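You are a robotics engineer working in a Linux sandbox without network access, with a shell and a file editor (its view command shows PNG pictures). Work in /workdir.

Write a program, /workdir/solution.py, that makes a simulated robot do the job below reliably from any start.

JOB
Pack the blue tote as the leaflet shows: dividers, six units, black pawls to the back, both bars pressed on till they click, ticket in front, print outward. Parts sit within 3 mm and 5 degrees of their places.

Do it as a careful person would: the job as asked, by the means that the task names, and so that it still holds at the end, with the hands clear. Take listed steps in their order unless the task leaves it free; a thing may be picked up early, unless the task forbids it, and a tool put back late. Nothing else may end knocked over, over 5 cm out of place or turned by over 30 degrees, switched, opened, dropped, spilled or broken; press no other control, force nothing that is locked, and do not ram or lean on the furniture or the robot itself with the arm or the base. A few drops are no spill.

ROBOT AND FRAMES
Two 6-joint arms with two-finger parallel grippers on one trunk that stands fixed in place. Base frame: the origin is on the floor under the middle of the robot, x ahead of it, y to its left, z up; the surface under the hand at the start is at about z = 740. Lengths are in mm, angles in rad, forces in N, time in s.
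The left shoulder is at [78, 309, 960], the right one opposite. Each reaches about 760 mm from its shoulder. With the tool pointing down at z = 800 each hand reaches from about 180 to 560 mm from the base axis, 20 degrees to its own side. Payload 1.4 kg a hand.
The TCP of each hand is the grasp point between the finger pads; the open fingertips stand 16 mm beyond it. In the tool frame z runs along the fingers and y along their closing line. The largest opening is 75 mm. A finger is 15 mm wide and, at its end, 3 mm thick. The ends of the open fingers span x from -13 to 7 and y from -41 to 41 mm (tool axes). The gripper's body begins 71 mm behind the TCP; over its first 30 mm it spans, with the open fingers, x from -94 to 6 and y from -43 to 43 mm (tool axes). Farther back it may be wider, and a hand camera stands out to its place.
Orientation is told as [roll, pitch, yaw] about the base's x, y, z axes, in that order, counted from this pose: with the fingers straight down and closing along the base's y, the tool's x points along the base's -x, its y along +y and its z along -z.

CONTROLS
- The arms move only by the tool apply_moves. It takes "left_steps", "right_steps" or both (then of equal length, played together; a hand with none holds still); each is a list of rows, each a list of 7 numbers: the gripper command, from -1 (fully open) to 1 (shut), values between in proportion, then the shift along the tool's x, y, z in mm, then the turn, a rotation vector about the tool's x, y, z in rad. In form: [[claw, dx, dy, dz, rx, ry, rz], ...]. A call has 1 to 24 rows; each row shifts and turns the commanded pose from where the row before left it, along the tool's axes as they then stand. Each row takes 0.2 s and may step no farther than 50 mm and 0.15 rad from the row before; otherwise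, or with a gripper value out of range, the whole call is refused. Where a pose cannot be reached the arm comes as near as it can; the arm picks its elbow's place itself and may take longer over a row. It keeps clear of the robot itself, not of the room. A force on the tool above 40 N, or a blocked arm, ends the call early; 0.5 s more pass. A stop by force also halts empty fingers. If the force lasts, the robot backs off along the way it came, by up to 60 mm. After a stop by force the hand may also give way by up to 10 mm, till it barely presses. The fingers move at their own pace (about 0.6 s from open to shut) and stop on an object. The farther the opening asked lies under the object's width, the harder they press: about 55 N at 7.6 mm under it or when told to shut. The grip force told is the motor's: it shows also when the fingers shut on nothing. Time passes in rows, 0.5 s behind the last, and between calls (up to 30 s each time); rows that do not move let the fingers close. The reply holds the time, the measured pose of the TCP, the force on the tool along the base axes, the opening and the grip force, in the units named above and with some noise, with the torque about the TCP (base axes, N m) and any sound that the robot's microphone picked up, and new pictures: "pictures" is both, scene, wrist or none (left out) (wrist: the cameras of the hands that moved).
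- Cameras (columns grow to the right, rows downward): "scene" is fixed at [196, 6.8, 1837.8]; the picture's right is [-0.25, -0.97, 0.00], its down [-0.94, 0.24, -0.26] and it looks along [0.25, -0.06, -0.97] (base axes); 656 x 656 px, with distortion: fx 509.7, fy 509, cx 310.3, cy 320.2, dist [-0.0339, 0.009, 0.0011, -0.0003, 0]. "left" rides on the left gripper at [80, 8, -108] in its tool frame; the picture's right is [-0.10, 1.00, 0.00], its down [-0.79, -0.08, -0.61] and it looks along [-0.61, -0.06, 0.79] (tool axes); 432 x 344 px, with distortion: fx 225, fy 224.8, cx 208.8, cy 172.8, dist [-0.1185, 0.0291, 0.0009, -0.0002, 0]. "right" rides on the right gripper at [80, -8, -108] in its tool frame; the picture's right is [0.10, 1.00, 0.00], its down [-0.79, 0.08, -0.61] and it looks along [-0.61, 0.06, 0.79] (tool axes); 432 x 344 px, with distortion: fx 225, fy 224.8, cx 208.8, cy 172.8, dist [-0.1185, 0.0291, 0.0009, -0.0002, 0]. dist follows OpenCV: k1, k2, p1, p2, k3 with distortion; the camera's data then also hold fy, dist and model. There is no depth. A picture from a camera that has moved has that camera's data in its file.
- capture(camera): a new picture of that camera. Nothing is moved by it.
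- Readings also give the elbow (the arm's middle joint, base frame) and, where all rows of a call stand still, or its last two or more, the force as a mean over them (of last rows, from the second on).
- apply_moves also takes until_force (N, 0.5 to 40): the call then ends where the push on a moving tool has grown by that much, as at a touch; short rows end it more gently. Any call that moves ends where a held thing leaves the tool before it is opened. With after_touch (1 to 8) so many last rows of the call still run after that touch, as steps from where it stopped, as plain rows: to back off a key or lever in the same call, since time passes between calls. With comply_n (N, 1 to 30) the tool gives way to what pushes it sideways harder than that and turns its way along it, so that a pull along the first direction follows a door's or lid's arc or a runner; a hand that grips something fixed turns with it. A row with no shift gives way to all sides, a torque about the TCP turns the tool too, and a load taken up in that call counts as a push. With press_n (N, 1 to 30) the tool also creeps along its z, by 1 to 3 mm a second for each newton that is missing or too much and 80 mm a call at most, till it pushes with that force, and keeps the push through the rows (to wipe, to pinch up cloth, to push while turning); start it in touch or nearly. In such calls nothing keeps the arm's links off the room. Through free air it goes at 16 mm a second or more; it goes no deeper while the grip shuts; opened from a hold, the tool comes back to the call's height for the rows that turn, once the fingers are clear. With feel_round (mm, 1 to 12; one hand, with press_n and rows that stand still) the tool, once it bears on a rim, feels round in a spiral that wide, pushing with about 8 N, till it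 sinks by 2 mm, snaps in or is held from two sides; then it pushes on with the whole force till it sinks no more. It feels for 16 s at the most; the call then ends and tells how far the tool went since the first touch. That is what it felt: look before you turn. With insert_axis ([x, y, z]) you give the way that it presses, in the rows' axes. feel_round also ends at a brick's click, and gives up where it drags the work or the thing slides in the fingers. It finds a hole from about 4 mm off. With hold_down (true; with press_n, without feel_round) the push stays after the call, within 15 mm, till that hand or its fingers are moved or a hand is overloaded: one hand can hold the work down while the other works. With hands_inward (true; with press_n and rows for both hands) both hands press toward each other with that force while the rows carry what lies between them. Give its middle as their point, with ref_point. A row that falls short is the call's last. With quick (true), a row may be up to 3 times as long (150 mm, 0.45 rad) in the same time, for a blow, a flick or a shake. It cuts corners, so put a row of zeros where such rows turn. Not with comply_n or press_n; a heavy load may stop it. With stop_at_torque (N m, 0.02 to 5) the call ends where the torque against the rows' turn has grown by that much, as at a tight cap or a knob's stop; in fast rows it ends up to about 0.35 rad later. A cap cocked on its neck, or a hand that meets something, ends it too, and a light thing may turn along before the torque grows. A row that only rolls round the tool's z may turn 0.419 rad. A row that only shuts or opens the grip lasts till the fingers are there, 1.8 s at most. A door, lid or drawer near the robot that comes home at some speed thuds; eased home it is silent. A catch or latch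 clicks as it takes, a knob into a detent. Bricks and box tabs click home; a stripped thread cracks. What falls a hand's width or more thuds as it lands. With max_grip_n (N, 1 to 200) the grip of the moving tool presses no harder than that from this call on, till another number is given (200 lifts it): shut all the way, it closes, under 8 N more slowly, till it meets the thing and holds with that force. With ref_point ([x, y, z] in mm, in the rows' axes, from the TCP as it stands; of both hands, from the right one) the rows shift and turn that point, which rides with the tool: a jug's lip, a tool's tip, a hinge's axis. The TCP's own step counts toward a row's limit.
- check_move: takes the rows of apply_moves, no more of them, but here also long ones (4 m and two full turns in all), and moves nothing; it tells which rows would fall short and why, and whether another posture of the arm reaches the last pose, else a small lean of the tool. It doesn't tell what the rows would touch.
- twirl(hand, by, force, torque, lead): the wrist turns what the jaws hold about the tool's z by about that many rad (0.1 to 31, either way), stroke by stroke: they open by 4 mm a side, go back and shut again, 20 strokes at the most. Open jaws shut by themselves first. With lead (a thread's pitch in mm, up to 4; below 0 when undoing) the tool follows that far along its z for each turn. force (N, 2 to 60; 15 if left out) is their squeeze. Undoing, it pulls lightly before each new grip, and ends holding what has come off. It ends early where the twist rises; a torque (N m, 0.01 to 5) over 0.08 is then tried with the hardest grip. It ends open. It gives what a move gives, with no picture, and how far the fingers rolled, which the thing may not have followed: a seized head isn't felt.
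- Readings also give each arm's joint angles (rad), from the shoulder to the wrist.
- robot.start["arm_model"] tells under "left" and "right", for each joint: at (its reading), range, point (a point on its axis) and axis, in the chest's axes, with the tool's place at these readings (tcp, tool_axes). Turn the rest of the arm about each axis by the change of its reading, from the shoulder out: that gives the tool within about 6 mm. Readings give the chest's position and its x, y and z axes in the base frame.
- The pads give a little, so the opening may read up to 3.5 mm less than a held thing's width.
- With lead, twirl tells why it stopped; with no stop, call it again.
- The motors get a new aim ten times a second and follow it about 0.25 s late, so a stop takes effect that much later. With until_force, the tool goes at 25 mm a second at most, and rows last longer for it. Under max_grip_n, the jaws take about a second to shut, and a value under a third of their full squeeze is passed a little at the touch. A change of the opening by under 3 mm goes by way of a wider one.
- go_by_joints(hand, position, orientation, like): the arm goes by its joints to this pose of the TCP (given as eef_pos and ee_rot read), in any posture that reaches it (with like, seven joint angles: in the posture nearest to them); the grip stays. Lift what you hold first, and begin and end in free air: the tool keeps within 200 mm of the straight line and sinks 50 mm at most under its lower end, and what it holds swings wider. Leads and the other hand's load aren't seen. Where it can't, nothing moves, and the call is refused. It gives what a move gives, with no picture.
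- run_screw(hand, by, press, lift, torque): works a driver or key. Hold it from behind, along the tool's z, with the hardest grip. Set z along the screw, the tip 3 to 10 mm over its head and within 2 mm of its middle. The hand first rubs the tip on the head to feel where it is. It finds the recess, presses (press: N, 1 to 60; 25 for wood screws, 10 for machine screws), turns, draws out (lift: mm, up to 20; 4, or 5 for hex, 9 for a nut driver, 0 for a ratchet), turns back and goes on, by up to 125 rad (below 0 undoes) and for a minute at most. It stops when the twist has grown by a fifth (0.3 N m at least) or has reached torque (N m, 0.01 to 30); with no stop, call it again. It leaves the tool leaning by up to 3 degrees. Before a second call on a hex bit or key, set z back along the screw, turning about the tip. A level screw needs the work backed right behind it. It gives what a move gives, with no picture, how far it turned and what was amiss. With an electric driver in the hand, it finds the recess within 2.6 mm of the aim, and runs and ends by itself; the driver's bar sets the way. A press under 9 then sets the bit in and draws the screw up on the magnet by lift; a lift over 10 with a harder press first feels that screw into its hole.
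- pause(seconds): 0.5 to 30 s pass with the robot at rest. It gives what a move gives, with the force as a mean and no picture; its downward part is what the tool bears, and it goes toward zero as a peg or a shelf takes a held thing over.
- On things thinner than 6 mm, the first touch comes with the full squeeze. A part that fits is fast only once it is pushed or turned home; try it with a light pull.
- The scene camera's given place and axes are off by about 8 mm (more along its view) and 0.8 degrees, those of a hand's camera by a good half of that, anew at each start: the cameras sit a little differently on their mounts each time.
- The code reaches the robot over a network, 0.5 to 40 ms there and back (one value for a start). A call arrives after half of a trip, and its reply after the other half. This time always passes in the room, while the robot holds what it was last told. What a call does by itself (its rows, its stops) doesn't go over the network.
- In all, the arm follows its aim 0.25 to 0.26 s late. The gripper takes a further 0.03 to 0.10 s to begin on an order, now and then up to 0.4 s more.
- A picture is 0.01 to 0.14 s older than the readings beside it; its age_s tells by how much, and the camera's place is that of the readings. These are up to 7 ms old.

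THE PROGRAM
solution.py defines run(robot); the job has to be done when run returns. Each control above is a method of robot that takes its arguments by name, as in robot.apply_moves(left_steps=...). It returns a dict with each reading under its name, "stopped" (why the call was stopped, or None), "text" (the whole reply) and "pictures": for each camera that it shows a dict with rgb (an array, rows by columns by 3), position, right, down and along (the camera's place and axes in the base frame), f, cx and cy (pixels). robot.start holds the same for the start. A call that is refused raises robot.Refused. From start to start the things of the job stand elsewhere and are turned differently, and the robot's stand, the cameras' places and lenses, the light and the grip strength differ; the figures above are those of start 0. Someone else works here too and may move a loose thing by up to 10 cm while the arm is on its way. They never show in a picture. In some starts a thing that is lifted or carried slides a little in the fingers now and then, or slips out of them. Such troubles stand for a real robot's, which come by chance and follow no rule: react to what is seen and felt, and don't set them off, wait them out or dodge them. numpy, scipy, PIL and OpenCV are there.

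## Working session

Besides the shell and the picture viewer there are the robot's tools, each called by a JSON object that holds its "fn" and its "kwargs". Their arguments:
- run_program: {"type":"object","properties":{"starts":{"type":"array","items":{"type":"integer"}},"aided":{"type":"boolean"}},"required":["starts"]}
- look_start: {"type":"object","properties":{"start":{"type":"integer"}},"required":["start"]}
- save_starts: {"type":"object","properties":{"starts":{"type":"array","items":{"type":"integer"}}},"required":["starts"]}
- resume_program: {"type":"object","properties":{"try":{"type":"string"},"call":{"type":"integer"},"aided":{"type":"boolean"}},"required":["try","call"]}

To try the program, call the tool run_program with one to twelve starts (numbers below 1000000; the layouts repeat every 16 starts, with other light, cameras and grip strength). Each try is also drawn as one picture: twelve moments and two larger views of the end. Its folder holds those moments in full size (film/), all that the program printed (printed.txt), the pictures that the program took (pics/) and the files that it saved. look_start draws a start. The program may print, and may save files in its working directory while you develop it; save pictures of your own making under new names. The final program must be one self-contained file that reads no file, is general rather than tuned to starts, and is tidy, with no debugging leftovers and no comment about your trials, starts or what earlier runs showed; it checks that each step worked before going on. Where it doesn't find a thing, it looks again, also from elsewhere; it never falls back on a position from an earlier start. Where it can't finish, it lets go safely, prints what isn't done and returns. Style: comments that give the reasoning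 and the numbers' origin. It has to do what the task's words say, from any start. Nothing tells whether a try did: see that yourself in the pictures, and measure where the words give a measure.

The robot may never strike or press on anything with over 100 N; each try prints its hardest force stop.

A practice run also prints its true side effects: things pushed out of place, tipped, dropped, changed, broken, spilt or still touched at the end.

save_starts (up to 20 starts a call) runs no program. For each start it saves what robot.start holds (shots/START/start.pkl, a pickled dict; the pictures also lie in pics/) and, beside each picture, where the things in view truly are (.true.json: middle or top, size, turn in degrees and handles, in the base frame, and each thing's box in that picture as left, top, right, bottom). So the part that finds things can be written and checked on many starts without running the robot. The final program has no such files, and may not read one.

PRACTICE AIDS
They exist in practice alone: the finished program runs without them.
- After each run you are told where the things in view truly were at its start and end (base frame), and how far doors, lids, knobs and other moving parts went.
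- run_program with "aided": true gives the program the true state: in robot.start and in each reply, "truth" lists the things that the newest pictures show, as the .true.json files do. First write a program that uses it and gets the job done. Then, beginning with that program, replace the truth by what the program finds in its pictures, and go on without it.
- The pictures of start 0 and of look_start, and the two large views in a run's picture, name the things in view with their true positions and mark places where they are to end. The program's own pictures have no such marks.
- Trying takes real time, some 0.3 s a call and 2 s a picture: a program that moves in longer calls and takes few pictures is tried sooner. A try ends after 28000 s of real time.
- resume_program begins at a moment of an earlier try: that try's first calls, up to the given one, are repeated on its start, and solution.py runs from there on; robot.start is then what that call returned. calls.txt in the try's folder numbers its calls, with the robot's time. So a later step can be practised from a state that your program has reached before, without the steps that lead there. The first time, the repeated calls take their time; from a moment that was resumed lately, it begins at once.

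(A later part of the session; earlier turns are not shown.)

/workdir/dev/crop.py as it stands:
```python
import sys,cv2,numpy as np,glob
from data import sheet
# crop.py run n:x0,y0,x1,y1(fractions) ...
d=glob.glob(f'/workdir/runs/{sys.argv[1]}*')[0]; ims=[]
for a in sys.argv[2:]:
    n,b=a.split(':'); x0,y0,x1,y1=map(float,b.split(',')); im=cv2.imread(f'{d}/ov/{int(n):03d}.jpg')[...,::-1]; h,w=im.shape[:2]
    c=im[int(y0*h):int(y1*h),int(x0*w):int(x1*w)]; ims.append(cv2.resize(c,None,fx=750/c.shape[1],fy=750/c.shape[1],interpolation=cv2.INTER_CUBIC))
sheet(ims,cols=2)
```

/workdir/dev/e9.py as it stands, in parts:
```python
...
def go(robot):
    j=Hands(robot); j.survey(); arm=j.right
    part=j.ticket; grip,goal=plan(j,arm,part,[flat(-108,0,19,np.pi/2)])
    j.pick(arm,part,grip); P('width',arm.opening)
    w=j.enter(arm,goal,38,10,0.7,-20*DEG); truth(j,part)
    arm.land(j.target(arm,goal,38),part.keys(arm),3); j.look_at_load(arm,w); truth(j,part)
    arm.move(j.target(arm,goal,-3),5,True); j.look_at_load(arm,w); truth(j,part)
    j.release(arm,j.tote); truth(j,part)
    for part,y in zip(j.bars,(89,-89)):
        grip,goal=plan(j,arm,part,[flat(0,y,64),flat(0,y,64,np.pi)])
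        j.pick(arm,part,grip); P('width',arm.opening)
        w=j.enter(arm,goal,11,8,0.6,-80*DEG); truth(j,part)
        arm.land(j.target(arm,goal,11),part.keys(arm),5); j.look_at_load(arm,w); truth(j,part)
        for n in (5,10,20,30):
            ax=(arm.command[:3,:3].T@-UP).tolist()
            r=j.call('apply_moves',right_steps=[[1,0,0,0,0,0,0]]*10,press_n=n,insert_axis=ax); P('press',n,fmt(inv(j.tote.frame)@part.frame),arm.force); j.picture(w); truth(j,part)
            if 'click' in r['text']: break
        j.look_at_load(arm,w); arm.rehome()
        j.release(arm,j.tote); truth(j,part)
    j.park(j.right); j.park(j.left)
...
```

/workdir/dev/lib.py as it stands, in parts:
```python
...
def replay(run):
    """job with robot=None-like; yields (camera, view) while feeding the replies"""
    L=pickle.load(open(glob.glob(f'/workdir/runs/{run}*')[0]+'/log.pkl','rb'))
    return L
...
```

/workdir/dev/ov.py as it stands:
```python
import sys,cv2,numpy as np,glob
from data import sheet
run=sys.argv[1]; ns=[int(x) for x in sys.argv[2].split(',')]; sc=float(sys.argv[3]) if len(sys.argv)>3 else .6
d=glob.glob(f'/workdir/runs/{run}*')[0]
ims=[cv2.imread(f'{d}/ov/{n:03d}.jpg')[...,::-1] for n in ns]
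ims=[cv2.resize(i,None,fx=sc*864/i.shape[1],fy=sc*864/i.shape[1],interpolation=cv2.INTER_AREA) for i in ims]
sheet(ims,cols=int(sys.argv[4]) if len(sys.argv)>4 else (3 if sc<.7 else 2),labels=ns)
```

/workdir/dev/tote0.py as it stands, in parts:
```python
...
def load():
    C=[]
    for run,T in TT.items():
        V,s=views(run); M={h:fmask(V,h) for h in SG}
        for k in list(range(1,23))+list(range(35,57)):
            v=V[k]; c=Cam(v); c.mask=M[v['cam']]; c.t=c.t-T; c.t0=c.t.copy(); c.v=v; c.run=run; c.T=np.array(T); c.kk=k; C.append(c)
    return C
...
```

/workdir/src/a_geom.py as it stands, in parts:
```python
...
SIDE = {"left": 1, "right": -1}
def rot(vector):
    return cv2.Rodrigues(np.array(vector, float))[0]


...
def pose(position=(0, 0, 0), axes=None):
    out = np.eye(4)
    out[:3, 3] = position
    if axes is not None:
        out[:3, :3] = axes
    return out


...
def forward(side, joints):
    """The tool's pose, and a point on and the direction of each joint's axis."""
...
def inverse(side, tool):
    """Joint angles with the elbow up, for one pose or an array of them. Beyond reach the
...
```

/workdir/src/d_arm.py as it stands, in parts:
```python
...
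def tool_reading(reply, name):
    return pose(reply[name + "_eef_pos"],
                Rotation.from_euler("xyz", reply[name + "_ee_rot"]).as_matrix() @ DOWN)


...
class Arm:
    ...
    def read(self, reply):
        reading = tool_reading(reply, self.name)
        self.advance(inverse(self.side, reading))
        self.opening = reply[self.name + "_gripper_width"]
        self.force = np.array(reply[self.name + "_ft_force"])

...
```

```bash
cd /workdir; for s in 2 7; do sed -n '/PLAN/,$p' runs/011_start$s/log.txt | grep -v '^  \|^Trace' | cut -c1-200; echo; done
```

```text
[34 104s] PLAN ticket 0.3 [ 0.   0.  54.6] 5
[37 125s] see#42 True ticket:0.91 tote:0.84 doubt 4.1 [-6.2 -2.3  0. ] r[-0.1 -0.1  0.1]
[38 127s]   move right by [ -6.3  -1.  -33.2] err [-1.9 -0.7 -2.9] r[-0.1  0.3 -0.2] F [-0.7 -0.4 -0.3] 
[39 127s] see#43 True ticket:0.80 tote:0.79 doubt 1.7 [0.9 0.1 0.3] r[ 0.  -0.1  0. ]
[41 131s]   move right by [  2.7   0.8 -23.7] err [ 0.3 -0.  -0.7] r[-0.   0.1  0.1] F [-0.8 -0.1 -0.2] 
[43 133s]   aim True in 2: 2.1 -> [-0.6 -0.  -0.   0.1 -0.2 -0.1]
[44 135s]   land 0 err [0.5 0.  0.2] F [-0.4 -0.3 -0.1] 
[46 139s]   move right by [ 0.  0. 78.] err [ 1.  -0.2  1.2] r[ 0.  -0.2 -0. ] F [-0.6  1.   0.8] 
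[46 139s] width 0.5
[50 151s] see#44 True ticket:1.00 tote:0.75 doubt 2.3 [ 1.2  0.2 -0.4] r[ 0.5 -0.1  0.1]
[51 151s] see#45 False ticket:0.48 tote:0.75 doubt 1.1 [-0. -0.  0.] r[-0.  0. -0.]
[52 153s]   move right by [  1.2   4.6 -16.5] err [ 0.6  0.2 -0.2] r[-0.  -0.1 -0.4] F [-0.3  0.4 -0.5] 
[53 153s] see#46 True ticket:0.99 tote:0.77 doubt 0.4 [ 0.4  0.1 -0.6] r[-0.  -0.1  0. ]
[54 153s] see#47 False ticket:0.45 tote:0.77 doubt 1.0 [ 0. -0.  0.] r[-0. -0. -0.]
[58 159s]   aim True in 4: 1.4 -> [ 0.7 -0.1  0.   0.7 -0.1 -0.   0.  -0.1 -0. ]
[58 159s] TRUTH ticket [345.0, -32.0, 843.0] -90.0 1 [806.0, 881.0] tote ([452.0, -35.0], -90.0) | est [-106.     3.1   66.5] r[ 0.1 -1.4 90. ]
[59 162s]   land 3 err [-1.3 -0.5 -1.2 -1.3 -0.5 -0.9] F [-0.8 -0.4 -0.2] 
[60 162s] see#48 True ticket:0.99 tote:0.79 doubt 0.3 [ 0.5  0.8 -0.2] r[ 0.1 -0.1  0. ]
[61 162s] see#49 False ticket:0.47 tote:0.70 doubt 1.0 [ 0. -0.  0.] r[-0.  0.  0.]
[61 162s] TRUTH ticket [343.0, -34.0, 833.0] -90.0 1 [796.0, 871.0] tote ([452.0, -35.0], -90.0) | est [-108.7    0.4   56. ] r[ 0.1  0.3 90.1]
[62 165s]   move right by [  0.4  -0.6 -40. ] err [0.5 0.5 1. ] r[ 0.1 -0.1 -0.1] F [-0.1 -0.1  0.1] 
[63 165s] see#50 True ticket:1.00 tote:0.79 doubt 0.3 [ 0.1  0.2 -0.2] r[-0. -0.  0.]
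[64 165s] see#51 True ticket:0.74 tote:0.74 doubt 1.2 [-0.   0.7  0.6] r[ 0.1 -0.1 -0. ]
[64 165s] TRUTH ticket [344.0, -34.0, 794.0] -90.0 0 [757.0, 831.0] tote ([452.0, -35.0], -90.0) | est [-107.4    0.7   17.2] r[-0.1 -0.1 89.9]
[67 169s]   move right by [ 0.  0. 50.] err [-0.5  0.3 -2.3] r[-0.2  0.2 -0. ] F [ 1.2  1.6 -1. ] 
[69 170s] see#52 True ticket:0.74 tote:0.80 doubt 2.8 [0.1 0.7 0.5] r[ 0.1 -0.6  0.2]
[69 170s] TRUTH ticket [343.0, -35.0, 791.0] -90.0 1 [754.0, 828.0] tote ([452.0, -35.0], -90.0) | est [-107.9    0.7   17.3] r[-0.5 -0.5 90.1]
[69 170s] PLAN bar 0.8 [-10.    0.    3.7] 25
[72 177s] see#53 True bar:0.73 tote:0.69 rack:0.81 doubt 1.8 [-0.2  1.3 -0.2] r[ 0.1  0.  -0.1]
[73 179s]   move right by [  0.8   1.3 -32. ] err [ 2.8  2.1 13.8] r[ 0.9 -1.1  0.3] F [-3.8  0.2 10.8] 
[74 179s] see#54 True bar:0.77 tote:0.74 rack:0.80 doubt 1.7 [-0.6 -1.2 -0.3] r[-0.1  0.1 -0.1]
[76 182s]   move right by [ -5.8  -3.1 -37.1] err [-3.7  0.6 -6.9] r[-0.   0.4  0.2] F [-1.4  0.2  1.1] 
[77 184s]   aim True in 1: 2.7 -> [ 0.7 -0.2  0.   0.1  0.2 -0.1]
[78 185s]   land 0 err [-1.2  0.2 -1. ] F [ 1.1 -0.5 -0.1] 
[80 189s]   move right by [ 0.  0. 78.] err [-2.  -0.  -2.3] r[ 0.   0.6 -0.1] F [ 0.   1.1 -0.9] 
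[80 189s] width 17.0
[84 203s] see#55 True bar:0.99 tote:0.72 doubt 3.8 [-2.4  0.3 -1.5] r[ 0.1 -0.  -0.1]
[85 203s] see#56 True bar:0.96 tote:0.70 doubt 1.5 [ 0.4 -0.   0.5] r[ 0.   0.  -0.2]
[86 205s]   move right by [  4.    1.2 -15. ] err [-1.5 -0.9 -2. ] r[-0.2  0.3 -0.1] F [-0.1 -0.7 -1. ] 
[87 205s] see#57 True bar:0.96 tote:0.67 doubt 0.4 [ 0.5 -0.5  0.3] r[-0. -0. -0.]
[88 205s] see#58 True bar:0.93 doubt 0.6 [ 0.  -0.   0.1] r[ 0. -0.  0.]
[93 212s]   aim True in 5: 1.3 -> [-0.1  0.6  0.  -0.1  0.4 -0.  -0.  -0.   0. ]
[93 212s] TRUTH bar [454.0, 54.0, 821.0] -90.0 1 [808.0, 833.0] tote ([452.0, -35.0], -90.0) | est [ 1.3 89.9 81.7] r[ 0.6 -0.5 -0. ]
[94 214s]   land 5 err [-0.2 -0.8 -1.8 -0.2 -0.7 -1.3] F [-1.3 -1.6 -0.4] 
[95 214s] see#59 True bar:0.95 tote:0.70 doubt 0.3 [ 0.1 -0.3  0.3] r[ 0. -0. -0.]
[96 214s] see#60 True bar:0.98 tote:0.67 doubt 0.9 [ 0. -0.  0.] r[ 0. -0. -0.]
[96 214s] TRUTH bar [452.0, 53.0, 813.0] -90.0 0 [802.0, 824.0] tote ([452.0, -35.0], -90.0) | est [-0.  87.7 73.2] r[-0.2  0.2  0.1]
[97 217s] press 5 [ 0.5 88.9 66.7] r[ 0.3 -0.1  0.1] [-0.1  0.5  3.4]
[98 217s] TRUTH bar [453.0, 54.0, 806.0] -90.0 0 [794.0, 818.0] tote ([453.0, -35.0], -90.0) | est [ 0.5 88.9 66.7] r[ 0.3 -0.1  0.1]
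[99 220s] press 10 [ 0.9 89.1 66. ] r[ 0.3 -0.3 -0. ] [-1.3  0.3 11.1]
[100 220s] TRUTH bar [453.0, 55.0, 806.0] -90.0 1 [794.0, 818.0] tote ([453.0, -34.0], -90.0) | est [ 0.9 89.1 66. ] r[ 0.3 -0.3 -0. ]
[101 222s]   robot: heard: snap
[101 222s] press 20 [ 1.2 89.  64.7] r[ 0.3 -0.4  0. ] [-3.4  0.2 19.1]
[102 222s] TRUTH bar [453.0, 55.0, 805.0] -90.0 0 [794.0, 816.0] tote ([453.0, -34.0], -90.0) | est [ 1.2 89.  64.7] r[ 0.3 -0.4  0. ]
[103 225s] press 30 [ 19.9 100.   63.9] r[ 2.3 -5.1  0.2] [-7.5 -3.8 24.7]
[104 225s] TRUTH bar [472.0, 66.0, 805.0] -90.0 0 [794.0, 816.0] tote ([472.0, -23.0], -90.0) | est [ 19.9 100.   63.9] r[ 2.3 -5.1  0.2]
[105 225s] see#61 False bar:0.18 doubt 0.4 [ 0. -0. -0.] r[-0. -0.  0.]
[106 225s] see#62 False bar:0.26 doubt 0.4 [0. 0. 0.] r[ 0. -0. -0.]
[110 230s]   move right by [ 0.  0. 50.] err [ 0.4  0.4 -2.9] r[-0.   0.1  0.1] F [1.1 1.  0. ] 
[112 231s] see#63 True bar:0.62 doubt 3.5 [0.1 0.3 0.7] r[ 0.1  0.  -0.6]
[112 231s] TRUTH bar [472.0, 66.0, 805.0] -90.0 0 [794.0, 816.0] tote ([473.0, -23.0], -90.0) | est [ 21.3 100.9  67. ] r[ 2.5 -5.5 -0.3]
[112 231s] PLAN bar 0.3 [0.  0.  2.1] 10
[115 238s] see#64 True bar:0.72 rack:0.68 doubt 1.9 [-0.6 -0.8 -0.2] r[-0.   0.1 -0.2]
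[116 240s]   move right by [ -0.4  -1.5 -32.5] err [ 0.3  0.1 -0.6] r[0.  0.1 0.1] F [ 0.9 -0.4 -0.7] 
[117 240s] see#65 True bar:1.00 rack:0.67 doubt 2.1 [-1.7  0.9 -0.5] r[0.  0.2 0.1]
[119 243s]   move right by [ -1.8   0.9 -27. ] err [-0.6 -0.2 -0.6] r[-0.  -0.1 -0. ] F [-0.7  0.4 -0.3] 
[121 246s]   aim True in 2: 2.9 -> [ 1.   0.  -0.  -0.  -0.1  0.1]
[122 248s]   land 0 err [-0.7  0.2  0.6] F [-0.5 -0.6 -0.4] 
[124 251s]   move right by [ 0.  0. 78.] err [-1.5  0.5 -1.8] r[0.1 0.3 0. ] F [-2.7  0.  -2.4] 
[124 251s] width 16.9
[127 257s] see#66 True bar:0.98 doubt 4.0 [ 0.9 -0.2 -0.2] r[-0.  -0.1 -0. ]
[128 257s] see#67 True bar:1.00 doubt 1.4 [ 0.1 -0.1 -0.1] r[ 0. -0. -0.]
[129 261s]   move right by [  2.2   0.9 -16.9] err [0.9 0.4 0.2] r[ 0.  -0.1  0. ] F [ 0.8 -0.1 -0.3] 
[130 261s] see#68 True bar:0.99 doubt 0.4 [ 0.3 -0.1 -0.2] r[ 0. -0. -0.]
[131 261s] see#69 True bar:0.94 doubt 0.5 [ 0.  -0.   0.1] r[ 0.  0. -0.]
[133 264s]   aim True in 2: 1.2 -> [-0.3  0.4  0.1 -0.3  0.1 -0.1 -0.  -0.2  0.1]
[133 264s] TRUTH bar [453.0, -123.0, 822.0] -90.0 1 [809.0, 835.0] tote ([473.0, -23.0], -90.0) | est [  2.8 -88.1  83. ] r[ 0.4 -0.7 -0.1]
[134 266s]   land 5 err [-1.3 -1.3 -5.3 -1.3 -1.1 -2.4] F [ 0.3 -0.4 -0.5] 
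[135 266s] see#70 True bar:0.98 doubt 0.3 [ 0.1 -0.1 -0.1] r[ 0.  0. -0.]
[136 266s] see#71 True bar:1.00 doubt 0.4 [-0.  -0.   0.1] r[0. 0. 0.]
[136 266s] TRUTH bar [449.0, -124.0, 811.0] -90.0 1 [799.0, 823.0] tote ([473.0, -23.0], -90.0) | est [ -0.9 -90.1  71.6] r[-0.2  0.8 -0.1]
[137 269s] press 5 [  4.7 -87.6  66.5] r[ 0.4 -0.6 -0.1] [0.8 0.9 5. ]
[138 269s] TRUTH bar [455.0, -122.0, 806.0] -90.0 1 [794.0, 819.0] tote ([473.0, -23.0], -90.0) | est [  4.7 -87.6  66.5] r[ 0.4 -0.6 -0.1]
[139 272s] press 10 [  5.1 -87.7  65. ] r[ 0.4 -0.8 -0.1] [-0.9  0.3 13.2]
[140 272s] TRUTH bar [455.0, -122.0, 805.0] -90.0 0 [794.0, 816.0] tote ([473.0, -23.0], -90.0) | est [  5.1 -87.7  65. ] r[ 0.4 -0.8 -0.1]
[141 274s] press 20 [  5.1 -87.4  64.7] r[ 0.5 -0.8 -0.1] [-1.9 -1.1 20.6]
[142 274s] TRUTH bar [455.0, -122.0, 805.0] -90.0 1 [794.0, 816.0] tote ([473.0, -23.0], -90.0) | est [  5.1 -87.4  64.7] r[ 0.5 -0.8 -0.1]
[143 277s] press 30 [  5.2 -87.3  63.9] r[ 0.5 -0.9 -0.1] [-3.2 -1.1 29.1]
[144 277s] TRUTH bar [456.0, -122.0, 805.0] -90.0 1 [794.0, 816.0] tote ([473.0, -23.0], -90.0) | est [  5.2 -87.3  63.9] r[ 0.5 -0.9 -0.1]
[145 277s] see#72 True bar:0.70 doubt 0.4 [-0.2 -0.2  0.2] r[-0.   0.1  0. ]
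[146 277s] see#73 False bar:0.61 doubt 0.3 [-0. -0.  0.] r[ 0. -0. -0.]
[150 282s]   move right by [ 0.  0. 50.] err [-0.3 -0.2 -0.5] r[-0.1  0.1 -0.1] F [ 0.5 -0.4 -0.6] 
[152 283s] see#74 True bar:1.00 doubt 3.2 [-0.7  0.9 -1.1] r[-0.  1. -0.]
[152 283s] TRUTH bar [456.0, -121.0, 805.0] -90.0 0 [794.0, 816.0] tote ([473.0, -23.0], -90.0) | est [  5.6 -86.2  64.4] r[ 0.6 -0.1  0.1]
[155 297s] real 374.2651426792145 cpu 52.634748258

[32 97s] PLAN ticket 0.6 [ 0.   0.  55.7] 15
[36 116s] see#37 True ticket:0.76 tote:0.84 doubt 4.3 [-6.3 -0.8 -0.1] r[-0.1 -0.   0.2]
[37 119s]   move right by [ -8.1  -1.  -33.9] err [ 0.4  1.1 -1.9] r[0.  0.4 0.1] F [ 1.7 -0.2  0.4] 
[38 119s] see#38 True ticket:0.87 tote:0.84 doubt 1.7 [0.8 0.7 0.4] r[ 0.  -0.1 -0. ]
[40 122s]   move right by [  0.2  -0.5 -24.7] err [-0.1  0.   1.2] r[-0.  -0.1  0. ] F [-1.2 -0.2 -0.2] 
[41 124s]   aim True in 1: 2.5 -> [ 0.8  0.2 -0.   0.1 -0.4 -0. ]
[42 126s]   land 0 err [-1.  -0.3 -0.1] F [2.4 0.  0.6] 
[44 129s]   move right by [ 0.  0. 78.] err [ 0.1  0.5 -0. ] r[-0.   0.1  0. ] F [-0.1  0.4 -0.7] 
[44 129s] width 0.7
[48 141s] see#39 True ticket:1.00 tote:0.78 doubt 2.4 [-0.3  2.  -2.5] r[0.5 0.1 0.2]
[49 141s] see#40 False ticket:0.58 tote:0.80 doubt 1.0 [ 0.  0. -0.] r[ 0. -0.  0.]
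[50 143s]   move right by [  0.1   2.  -19.5] err [-0.6  0.1 -2.1] r[-0.2  0.3 -0.2] F [1.4 0.2 1.4] 
[51 143s] see#41 True ticket:1.00 tote:0.81 doubt 0.4 [ 0.2 -0.5 -0.5] r[-0.1 -0.   0.1]
[52 143s] see#42 False ticket:0.42 tote:0.84 doubt 1.0 [ 0.  0. -0.] r[ 0. -0. -0.]
[52 143s]   aim True in 0: 0.5 -> [ 0.3 -0.2 -0.   0.5 -0.2  0.  -0.1 -0.   0.1]
[52 143s] TRUTH ticket [445.0, 16.0, 841.0] -90.0 1 [804.0, 878.0] tote ([552.0, 15.0], -90.0) | est [-106.7    1.8   63.9] r[-0.  -1.  89.8]
[53 145s]   land 3 err [1.3 1.3 6.2 1.  1.3 5.7] F [1.3 1.1 4.6] 
[54 145s] see#43 True ticket:1.00 tote:0.82 doubt 0.4 [0.3 0.1 0.3] r[ 0.  -0.1  0. ]
[55 145s] see#44 False ticket:0.45 tote:0.83 doubt 1.0 [0. 0. 0.] r[-0. -0.  0.]
[55 145s] TRUTH ticket [445.0, 16.0, 841.0] -90.0 1 [804.0, 878.0] tote ([552.0, 15.0], -90.0) | est [-106.8    1.6   63.3] r[-0.  -0.9 89.9]
[56 149s]   move right by [ -0.5  -0.9 -47.3] err [ 0.8  0.3 45. ] r[ 1.4 -1.9 -0.2] F [ 0.3  1.3 16.1] 
[57 149s] see#45 True ticket:0.94 tote:0.80 doubt 0.4 [0.5 0.1 0.7] r[-0.1 -0.1  0. ]
[58 149s] see#46 False ticket:0.63 tote:0.78 doubt 1.0 [ 0.  0. -0.] r[-0. -0.  0.]
[58 149s] TRUTH ticket [445.0, 16.0, 841.0] -90.0 2 [804.0, 878.0] tote ([552.0, 15.0], -90.0) | est [-104.5    2.3   61.7] r[-0.5 -2.6 89.8]
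[61 153s]   move right by [ 0.  0. 50.] err [-1.1 -0.2 -0.3] r[ 0. -0.  0.] F [-2.9 -1.3 -1.9] 
[63 154s] see#47 False ticket:0.47 tote:0.84 doubt 2.7 [ 0.  0. -0.] r[ 0. -0.  0.]
[63 154s] TRUTH ticket [365.0, 12.0, 741.0] -96.0 90 [740.0, 742.0] tote ([552.0, 15.0], -90.0) | est [-104.5    2.3   61.7] r[-0.5 -2.6 89.8]
[63 154s] PLAN bar 5.3 [-90.   0.   6.] 50
[67 164s] see#48 True bar:0.76 tote:0.87 rack:0.73 doubt 2.7 [-0.5  1.7 -0.1] r[ 0.1 -0.   0.2]
[68 166s]   move right by [ -0.2  -0.9 -32.1] err [ 1.2  0.9 -2.7] r[ 0.5 -0.2 -0.3] F [ 0.4  0.2 -1.7] 
[69 166s] see#49 False bar:0.46 tote:0.95 doubt 2.1 [ 0. -0.  0.] r[-0. -0. -0.]
[69 166s] Traceback (most recent call last):
<run_path>.Trouble: the bar is not where it was

[69 166s] real 197.0220823287964 cpu 46.792775206
```

```bash
cd /workdir; sed -n '1,/PLAN/p' runs/011_start2/log.txt | grep ticket | cut -c1-170; cd dev; python crop.py 011_start2 46:.3,.25,.75,.75 52:.2,.2,.8,.8 50:.3,.3,.75,.8 42:.2,.1,.8,.7
```

```text
[31 96s] see#29 False rack:0.08 tote:0.60 ticket:0.77 bar:0.67 doubt 3.0 [-0.  0.  0.] r[-0.  0. -0.]
[34 104s] PLAN ticket 0.3 [ 0.   0.  54.6] 5
```

View /workdir/v/a.png

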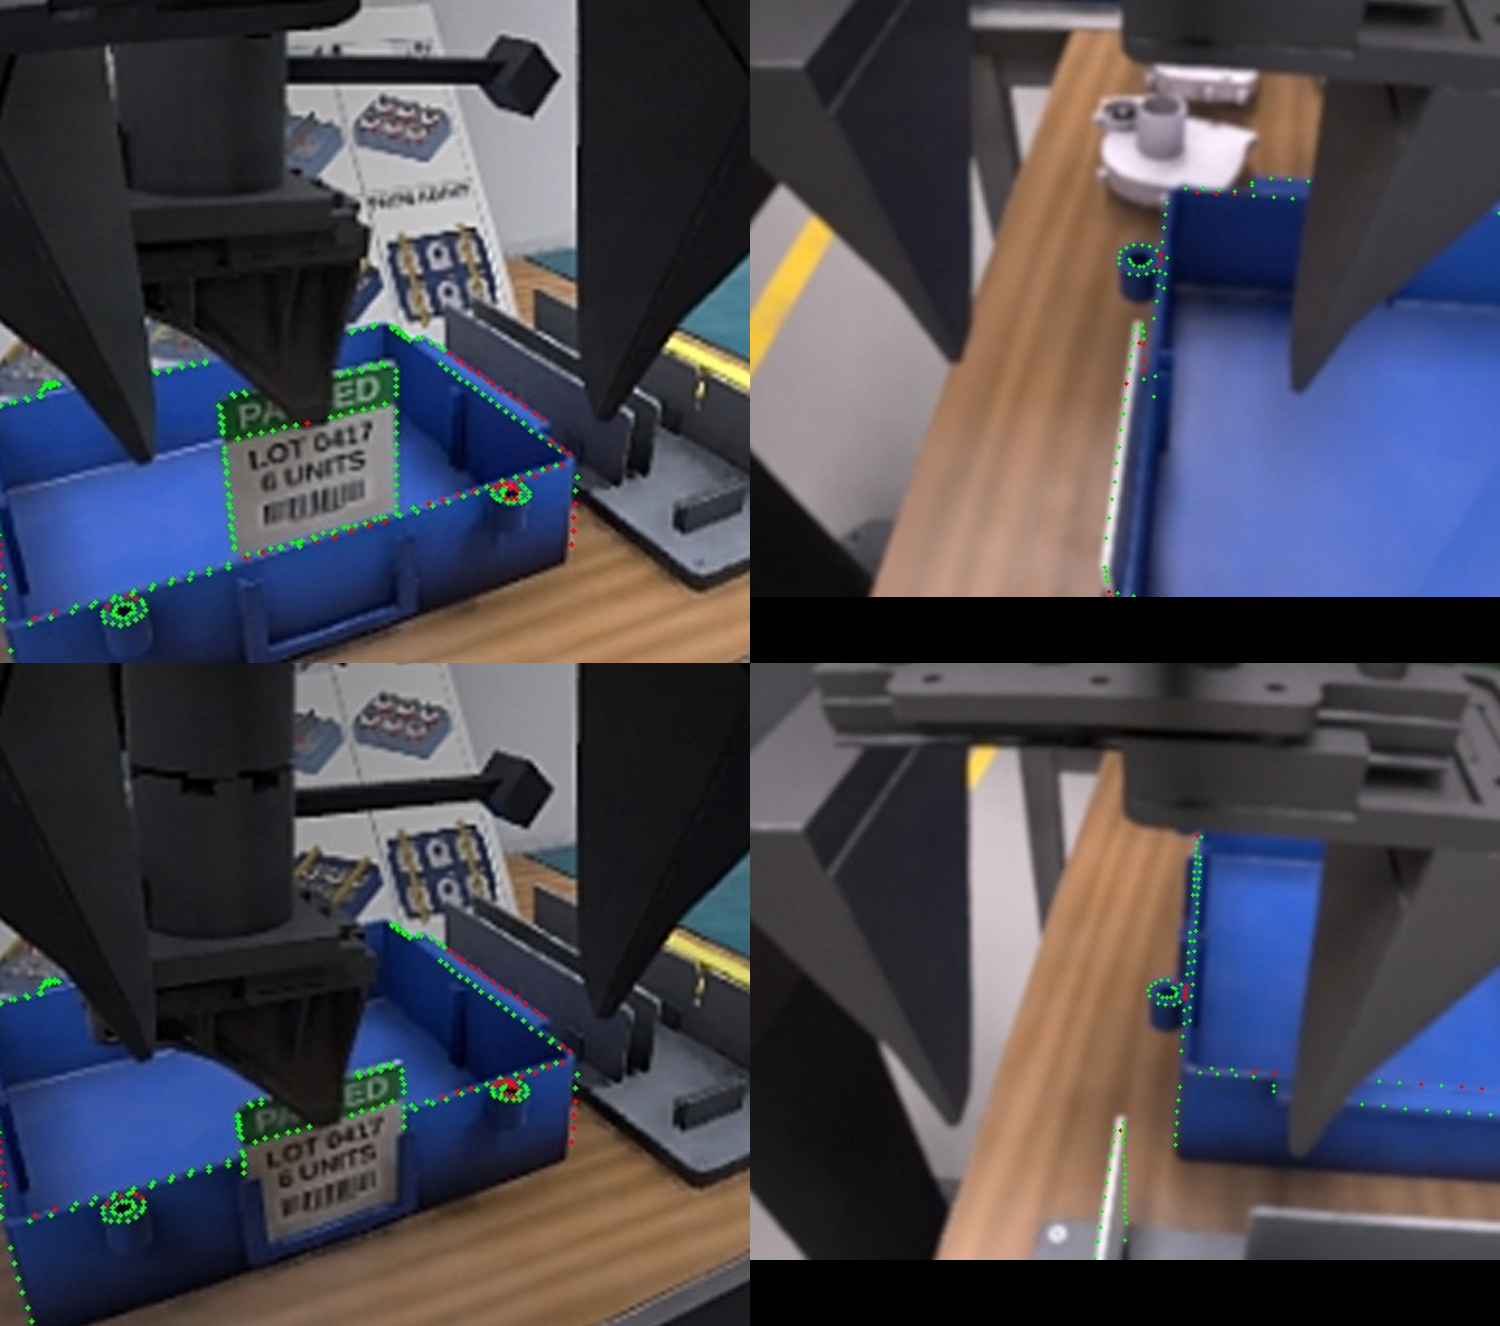

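```bash
cd /workdir; sed -n '20,/PLAN/p' runs/011_start2/log.txt | cut -c1-150 | grep -v unit; echo;  sed -n '20,/PLAN/p' runs/011_start7/log.txt | cut -c1-150 | grep -v unit; cd dev; python ov.py 011_start2 28,29,30 .6
```

```text
[28 78s] see#20 True rack:0.89 tote:0.75 long:0.80 bar:0.66 bar:0.62 doubt 15.2 [ 1.7  0.5 -0.4] r[-0.2  0.2  0.1]
[28 78s] see#21 True short:0.86 doubt 4.8 [  2.9 -12.   -0. ] r[ 0.1  0.  -0. ]
[28 78s] see#22 True short:0.88 doubt 4.6 [  0.2 -18.9  -0.1] r[0.1 0.  0.1]
[28 78s] see#23 True short:0.82 doubt 6.7 [1.6 8.5 0.1] r[-0.1 -0.   0. ]
[28 78s] see#24 True short:0.84 doubt 8.3 [ 6.5 -8.  -0.1] r[ 0.  0. -0.]
[28 78s] see#25 True short:0.82 doubt 7.0 [1.1 7.8 0.1] r[-0.  -0.   0.1]
[28 78s] see#26 True short:0.88 doubt 4.5 [  0.1 -19.   -0.1] r[0.1 0.  0.1]
[28 78s] see#27 True short:0.81 doubt 4.8 [  3.1 -12.2  -0. ] r[ 0.1  0.  -0. ]
[28 78s] see#28 True short:0.82 doubt 0.6
[31 96s] see#29 False rack:0.08 tote:0.60 ticket:0.77 bar:0.67 doubt 3.0 [-0.  0.  0.] r[-0.  0. -0.]
[34 104s] see#30 True rack:0.80 tote:0.83 long:0.75 bar:0.83 bar:0.60 doubt 1.3 [-1.2  0.  -0.6] r[0.  0.1 0.1]
[34 104s] see#31 True short:0.86 doubt 6.5 [-2.9  7.6  0. ] r[-0.  -0.   0.1]
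[34 104s] see#32 True short:0.87 doubt 6.7 [ -7.2 -12.1  -0. ] r[ 0.  -0.   0.1]
[34 104s] see#33 True short:0.75 doubt 6.6 [ 1.6 -1.4  0. ] r[-0.   0.  -1.2]
[34 104s] see#34 True short:0.89 short:0.69 doubt 0.5
[34 104s] see#35 True tote:0.80 bar:0.87 bar:0.97 doubt 0.7 [ 0.3  0.6 -1.7] r[ 0.2  0.1 -0. ]
[34 104s] PLAN ticket 0.3 [ 0.   0.  54.6] 5

[26 69s] see#20 True rack:0.74 tote:0.85 bar:0.68 bar:0.78 doubt 14.9 [ -0.7 -10.9  -0.2] r[-0.1  0.1  0.2]
[26 69s] see#21 True short:1.00 doubt 5.5 [ -0.  -12.6  -0. ] r[ 0.1  0.  -0.1]
[26 69s] see#22 True short:0.82 doubt 5.7 [ 6.5 -1.8  0. ] r[ 0.  -0.   2.3]
[26 69s] see#23 True short:1.00 doubt 6.4 [ -0.1 -12.6  -0. ] r[ 0.1  0.  -0.1]
[26 69s] see#24 True short:0.79 doubt 5.6 [ -0.8 -15.8  -0. ] r[ 0.1 -0.   2.4]
[26 69s] see#25 True short:0.75 doubt 5.8 [-16.4  -7.3  -0.1] r[ 0.1 -0.   1.8]
[26 69s] see#26 True short:0.79 short:0.73 doubt 0.5
[29 88s] see#27 False rack:0.03 tote:0.66 long:0.69 ticket:0.77 doubt 3.8 [0. 0. 0.] r[-0. -0. -0.]
[32 97s] see#28 True rack:0.69 tote:0.68 long:0.81 bar:0.68 bar:0.63 doubt 3.5 [-2.2 -0.8 -0.4] r[-0.1  0.1  0.2]
[32 97s] see#29 True short:0.83 short:0.76 doubt 0.5
[32 97s] see#30 True tote:0.79 bar:0.57 doubt 0.5 [-0.5 -0.1  1.1] r[-0.1  0.1 -0. ]
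[32 97s] PLAN ticket 0.6 [ 0.   0.  55.7] 15
```

View /workdir/v/a.png

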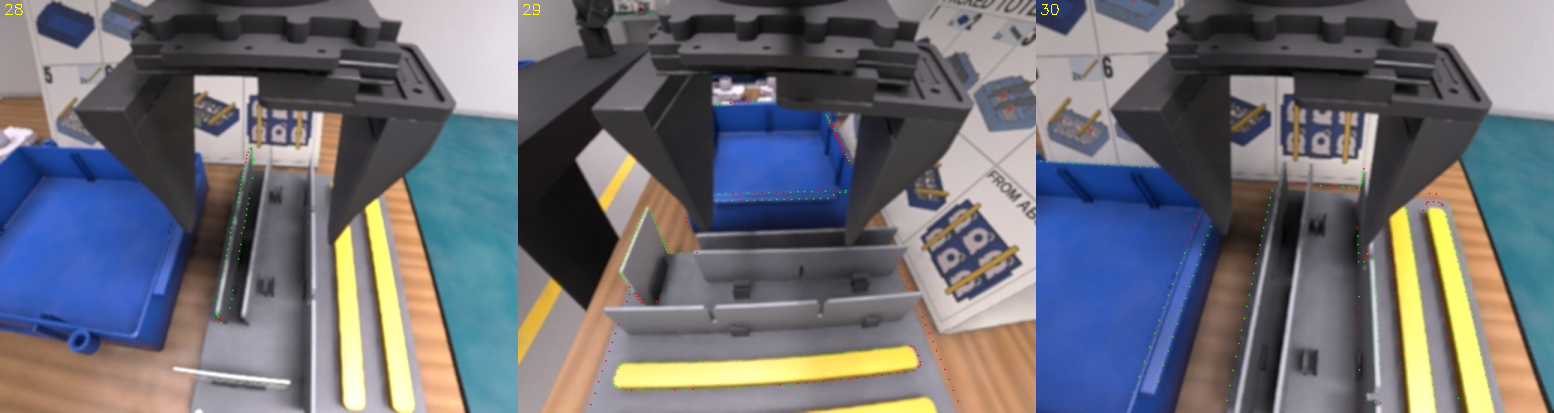

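```bash
cd /workdir/dev; cat > t.py <<'E'
from lib import *
for run in ('011_start7','009_start2','010_start3'):
  L=replay(run); cmd={n:tool_reading(L[0][2],n) for n in SIDE}; X=[];Y=[]
  for n,k,r in L[1:]:
    if n!='apply_moves': continue
    for a in SIDE:
        for row in k.get(a+'_steps',[]): cmd[a]=cmd[a]@pose(row[1:4],rot(row[4:]))
        if a+'_steps' in k:
            T=tool_reading(r,a); q=inverse(SIDE[a],T); _,p,d=forward(SIDE[a],q)
            F=np.array(r[a+'_ft_force']); M=np.array(r[a+'_moment'])
            tau=(np.cross(d,T[:3,3]-p)@F)*1e-3+d@M
            X.append(inverse(SIDE[a],cmd[a])-q); Y.append(-tau)
  X=np.array(X);Y=np.array(Y)
  print(run,[np.round(np.polyfit(X[:,i],Y[:,i],1),2).tolist()+[round(np.corrcoef(X[:,i],Y[:,i])[0,1],2)] for i in range(6)])
  i=abs(Y[:,1]).argmax(); print(X[i]*1e3,Y[i])
E
python t.py; python - <<'E'
import pickle
L=pickle.load(open('/workdir/runs/011_start2/log.pkl','rb'))
for n,k,r in L:
    if 'press_n' in k and k['press_n']==20: print(r['text'][:900]); print([x for x in r if x not in ('text','pictures','truth')]); break
E
```

```text
011_start7 [[6.92, -0.04, np.float64(0.09)], [26.56, 0.2, np.float64(0.36)], [71.77, -0.04, np.float64(0.74)], [-14.88, -0.07, np.float64(-0.31)], [0.76, 0.01, np.float64(0.06)], [5.84, -0.0, np.float64(0.38)]]
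[ -2.02  70.03  40.22 -75.97  -2.77  -8.8 ] [-0.4   7.42  4.33  0.26 -0.04 -0.01]
009_start2 [[34.9, -0.01, np.float64(0.5)], [-23.97, -0.07, np.float64(-0.64)], [50.0, 0.23, np.float64(0.59)], [-35.59, 0.06, np.float64(-0.52)], [-2.48, -0.01, np.float64(-0.2)], [9.4, 0.03, np.float64(0.79)]]
[  8.09  23.23 -19.98  18.32  18.83  28.75] [ 0.53 -1.32 -2.17 -1.47 -0.15  0.29]
010_start3 [[1.44, 0.02, np.float64(0.01)], [-15.28, -0.19, np.float64(-0.3)], [19.09, 0.09, np.float64(0.36)], [-20.45, 0.09, np.float64(-0.36)], [-6.56, -0.02, np.float64(-0.23)], [5.11, 0.0, np.float64(0.17)]]
[  0.3    1.93 -13.84   4.2    2.22   3.96] [ 0.06 -1.29 -1.59 -0.81 -0.05  0.08]
clock: 222.3
left_eef_pos: [420.3, 197.6, 973.0]
left_ee_rot: [0.108, -0.581, -1.45]
left_ft_force: [1.2, 0.0, -0.1]
left_mean force: [0.78, -0.11, 0.25]
left_moment: [0.0, 0.01, 0.0]
left_gripper_width: 74.9
left_finger_force: 0.1
left_joint angles: [0.15, 0.176, 0.0, 1.688, 0.984, 1.051, -1.189]
left_elbow: [123.9, 292.9, 1218.3]
right_eef_pos: [442.4, 46.8, 820.7]
right_ee_rot: [-0.037, -0.41, 0.017]
right_ft_force: [-3.4, 0.2, 19.1]
right_mean force: [-1.84, 0.18, 16.59]
right_moment: [-0.33, 0.3, -0.19]
right_gripper_width: 17.0
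right_finger_force: 53.2
right_joint angles: [0.78, 0.946, 0.0, 1.075, 0.841, 1.878, 0.728]
right_elbow: [225.4, -137.2, 1114.8]
right joints allow a turn about the tool's z of: [1.222, -2.793]
chest position: [-0.4, -0.2, 960.0]
chest axes: [[1.0, 0.0, 0.0004], [0.0, 1.0, 0.0001], [-0.0004, -0.0001, 1.0]]
heard: snap
['stopped', 'clock', 'left_eef_pos', 'left_ee_rot', 'left_ft_force', 'left_mean force', 'left_moment', 'left_gripper_width', 'left_finger_force', 'left_joint angles', 'left_elbow', 'right_eef_pos', 'right_ee_rot', 'right_ft_force', 'right_mean force', 'right_moment', 'right_gripper_width', 'right_finger_force', 'right_joint angles', 'right_elbow', "right joints allow a turn about the tool's z of", 'chest position', 'chest axes', 'heard']
```

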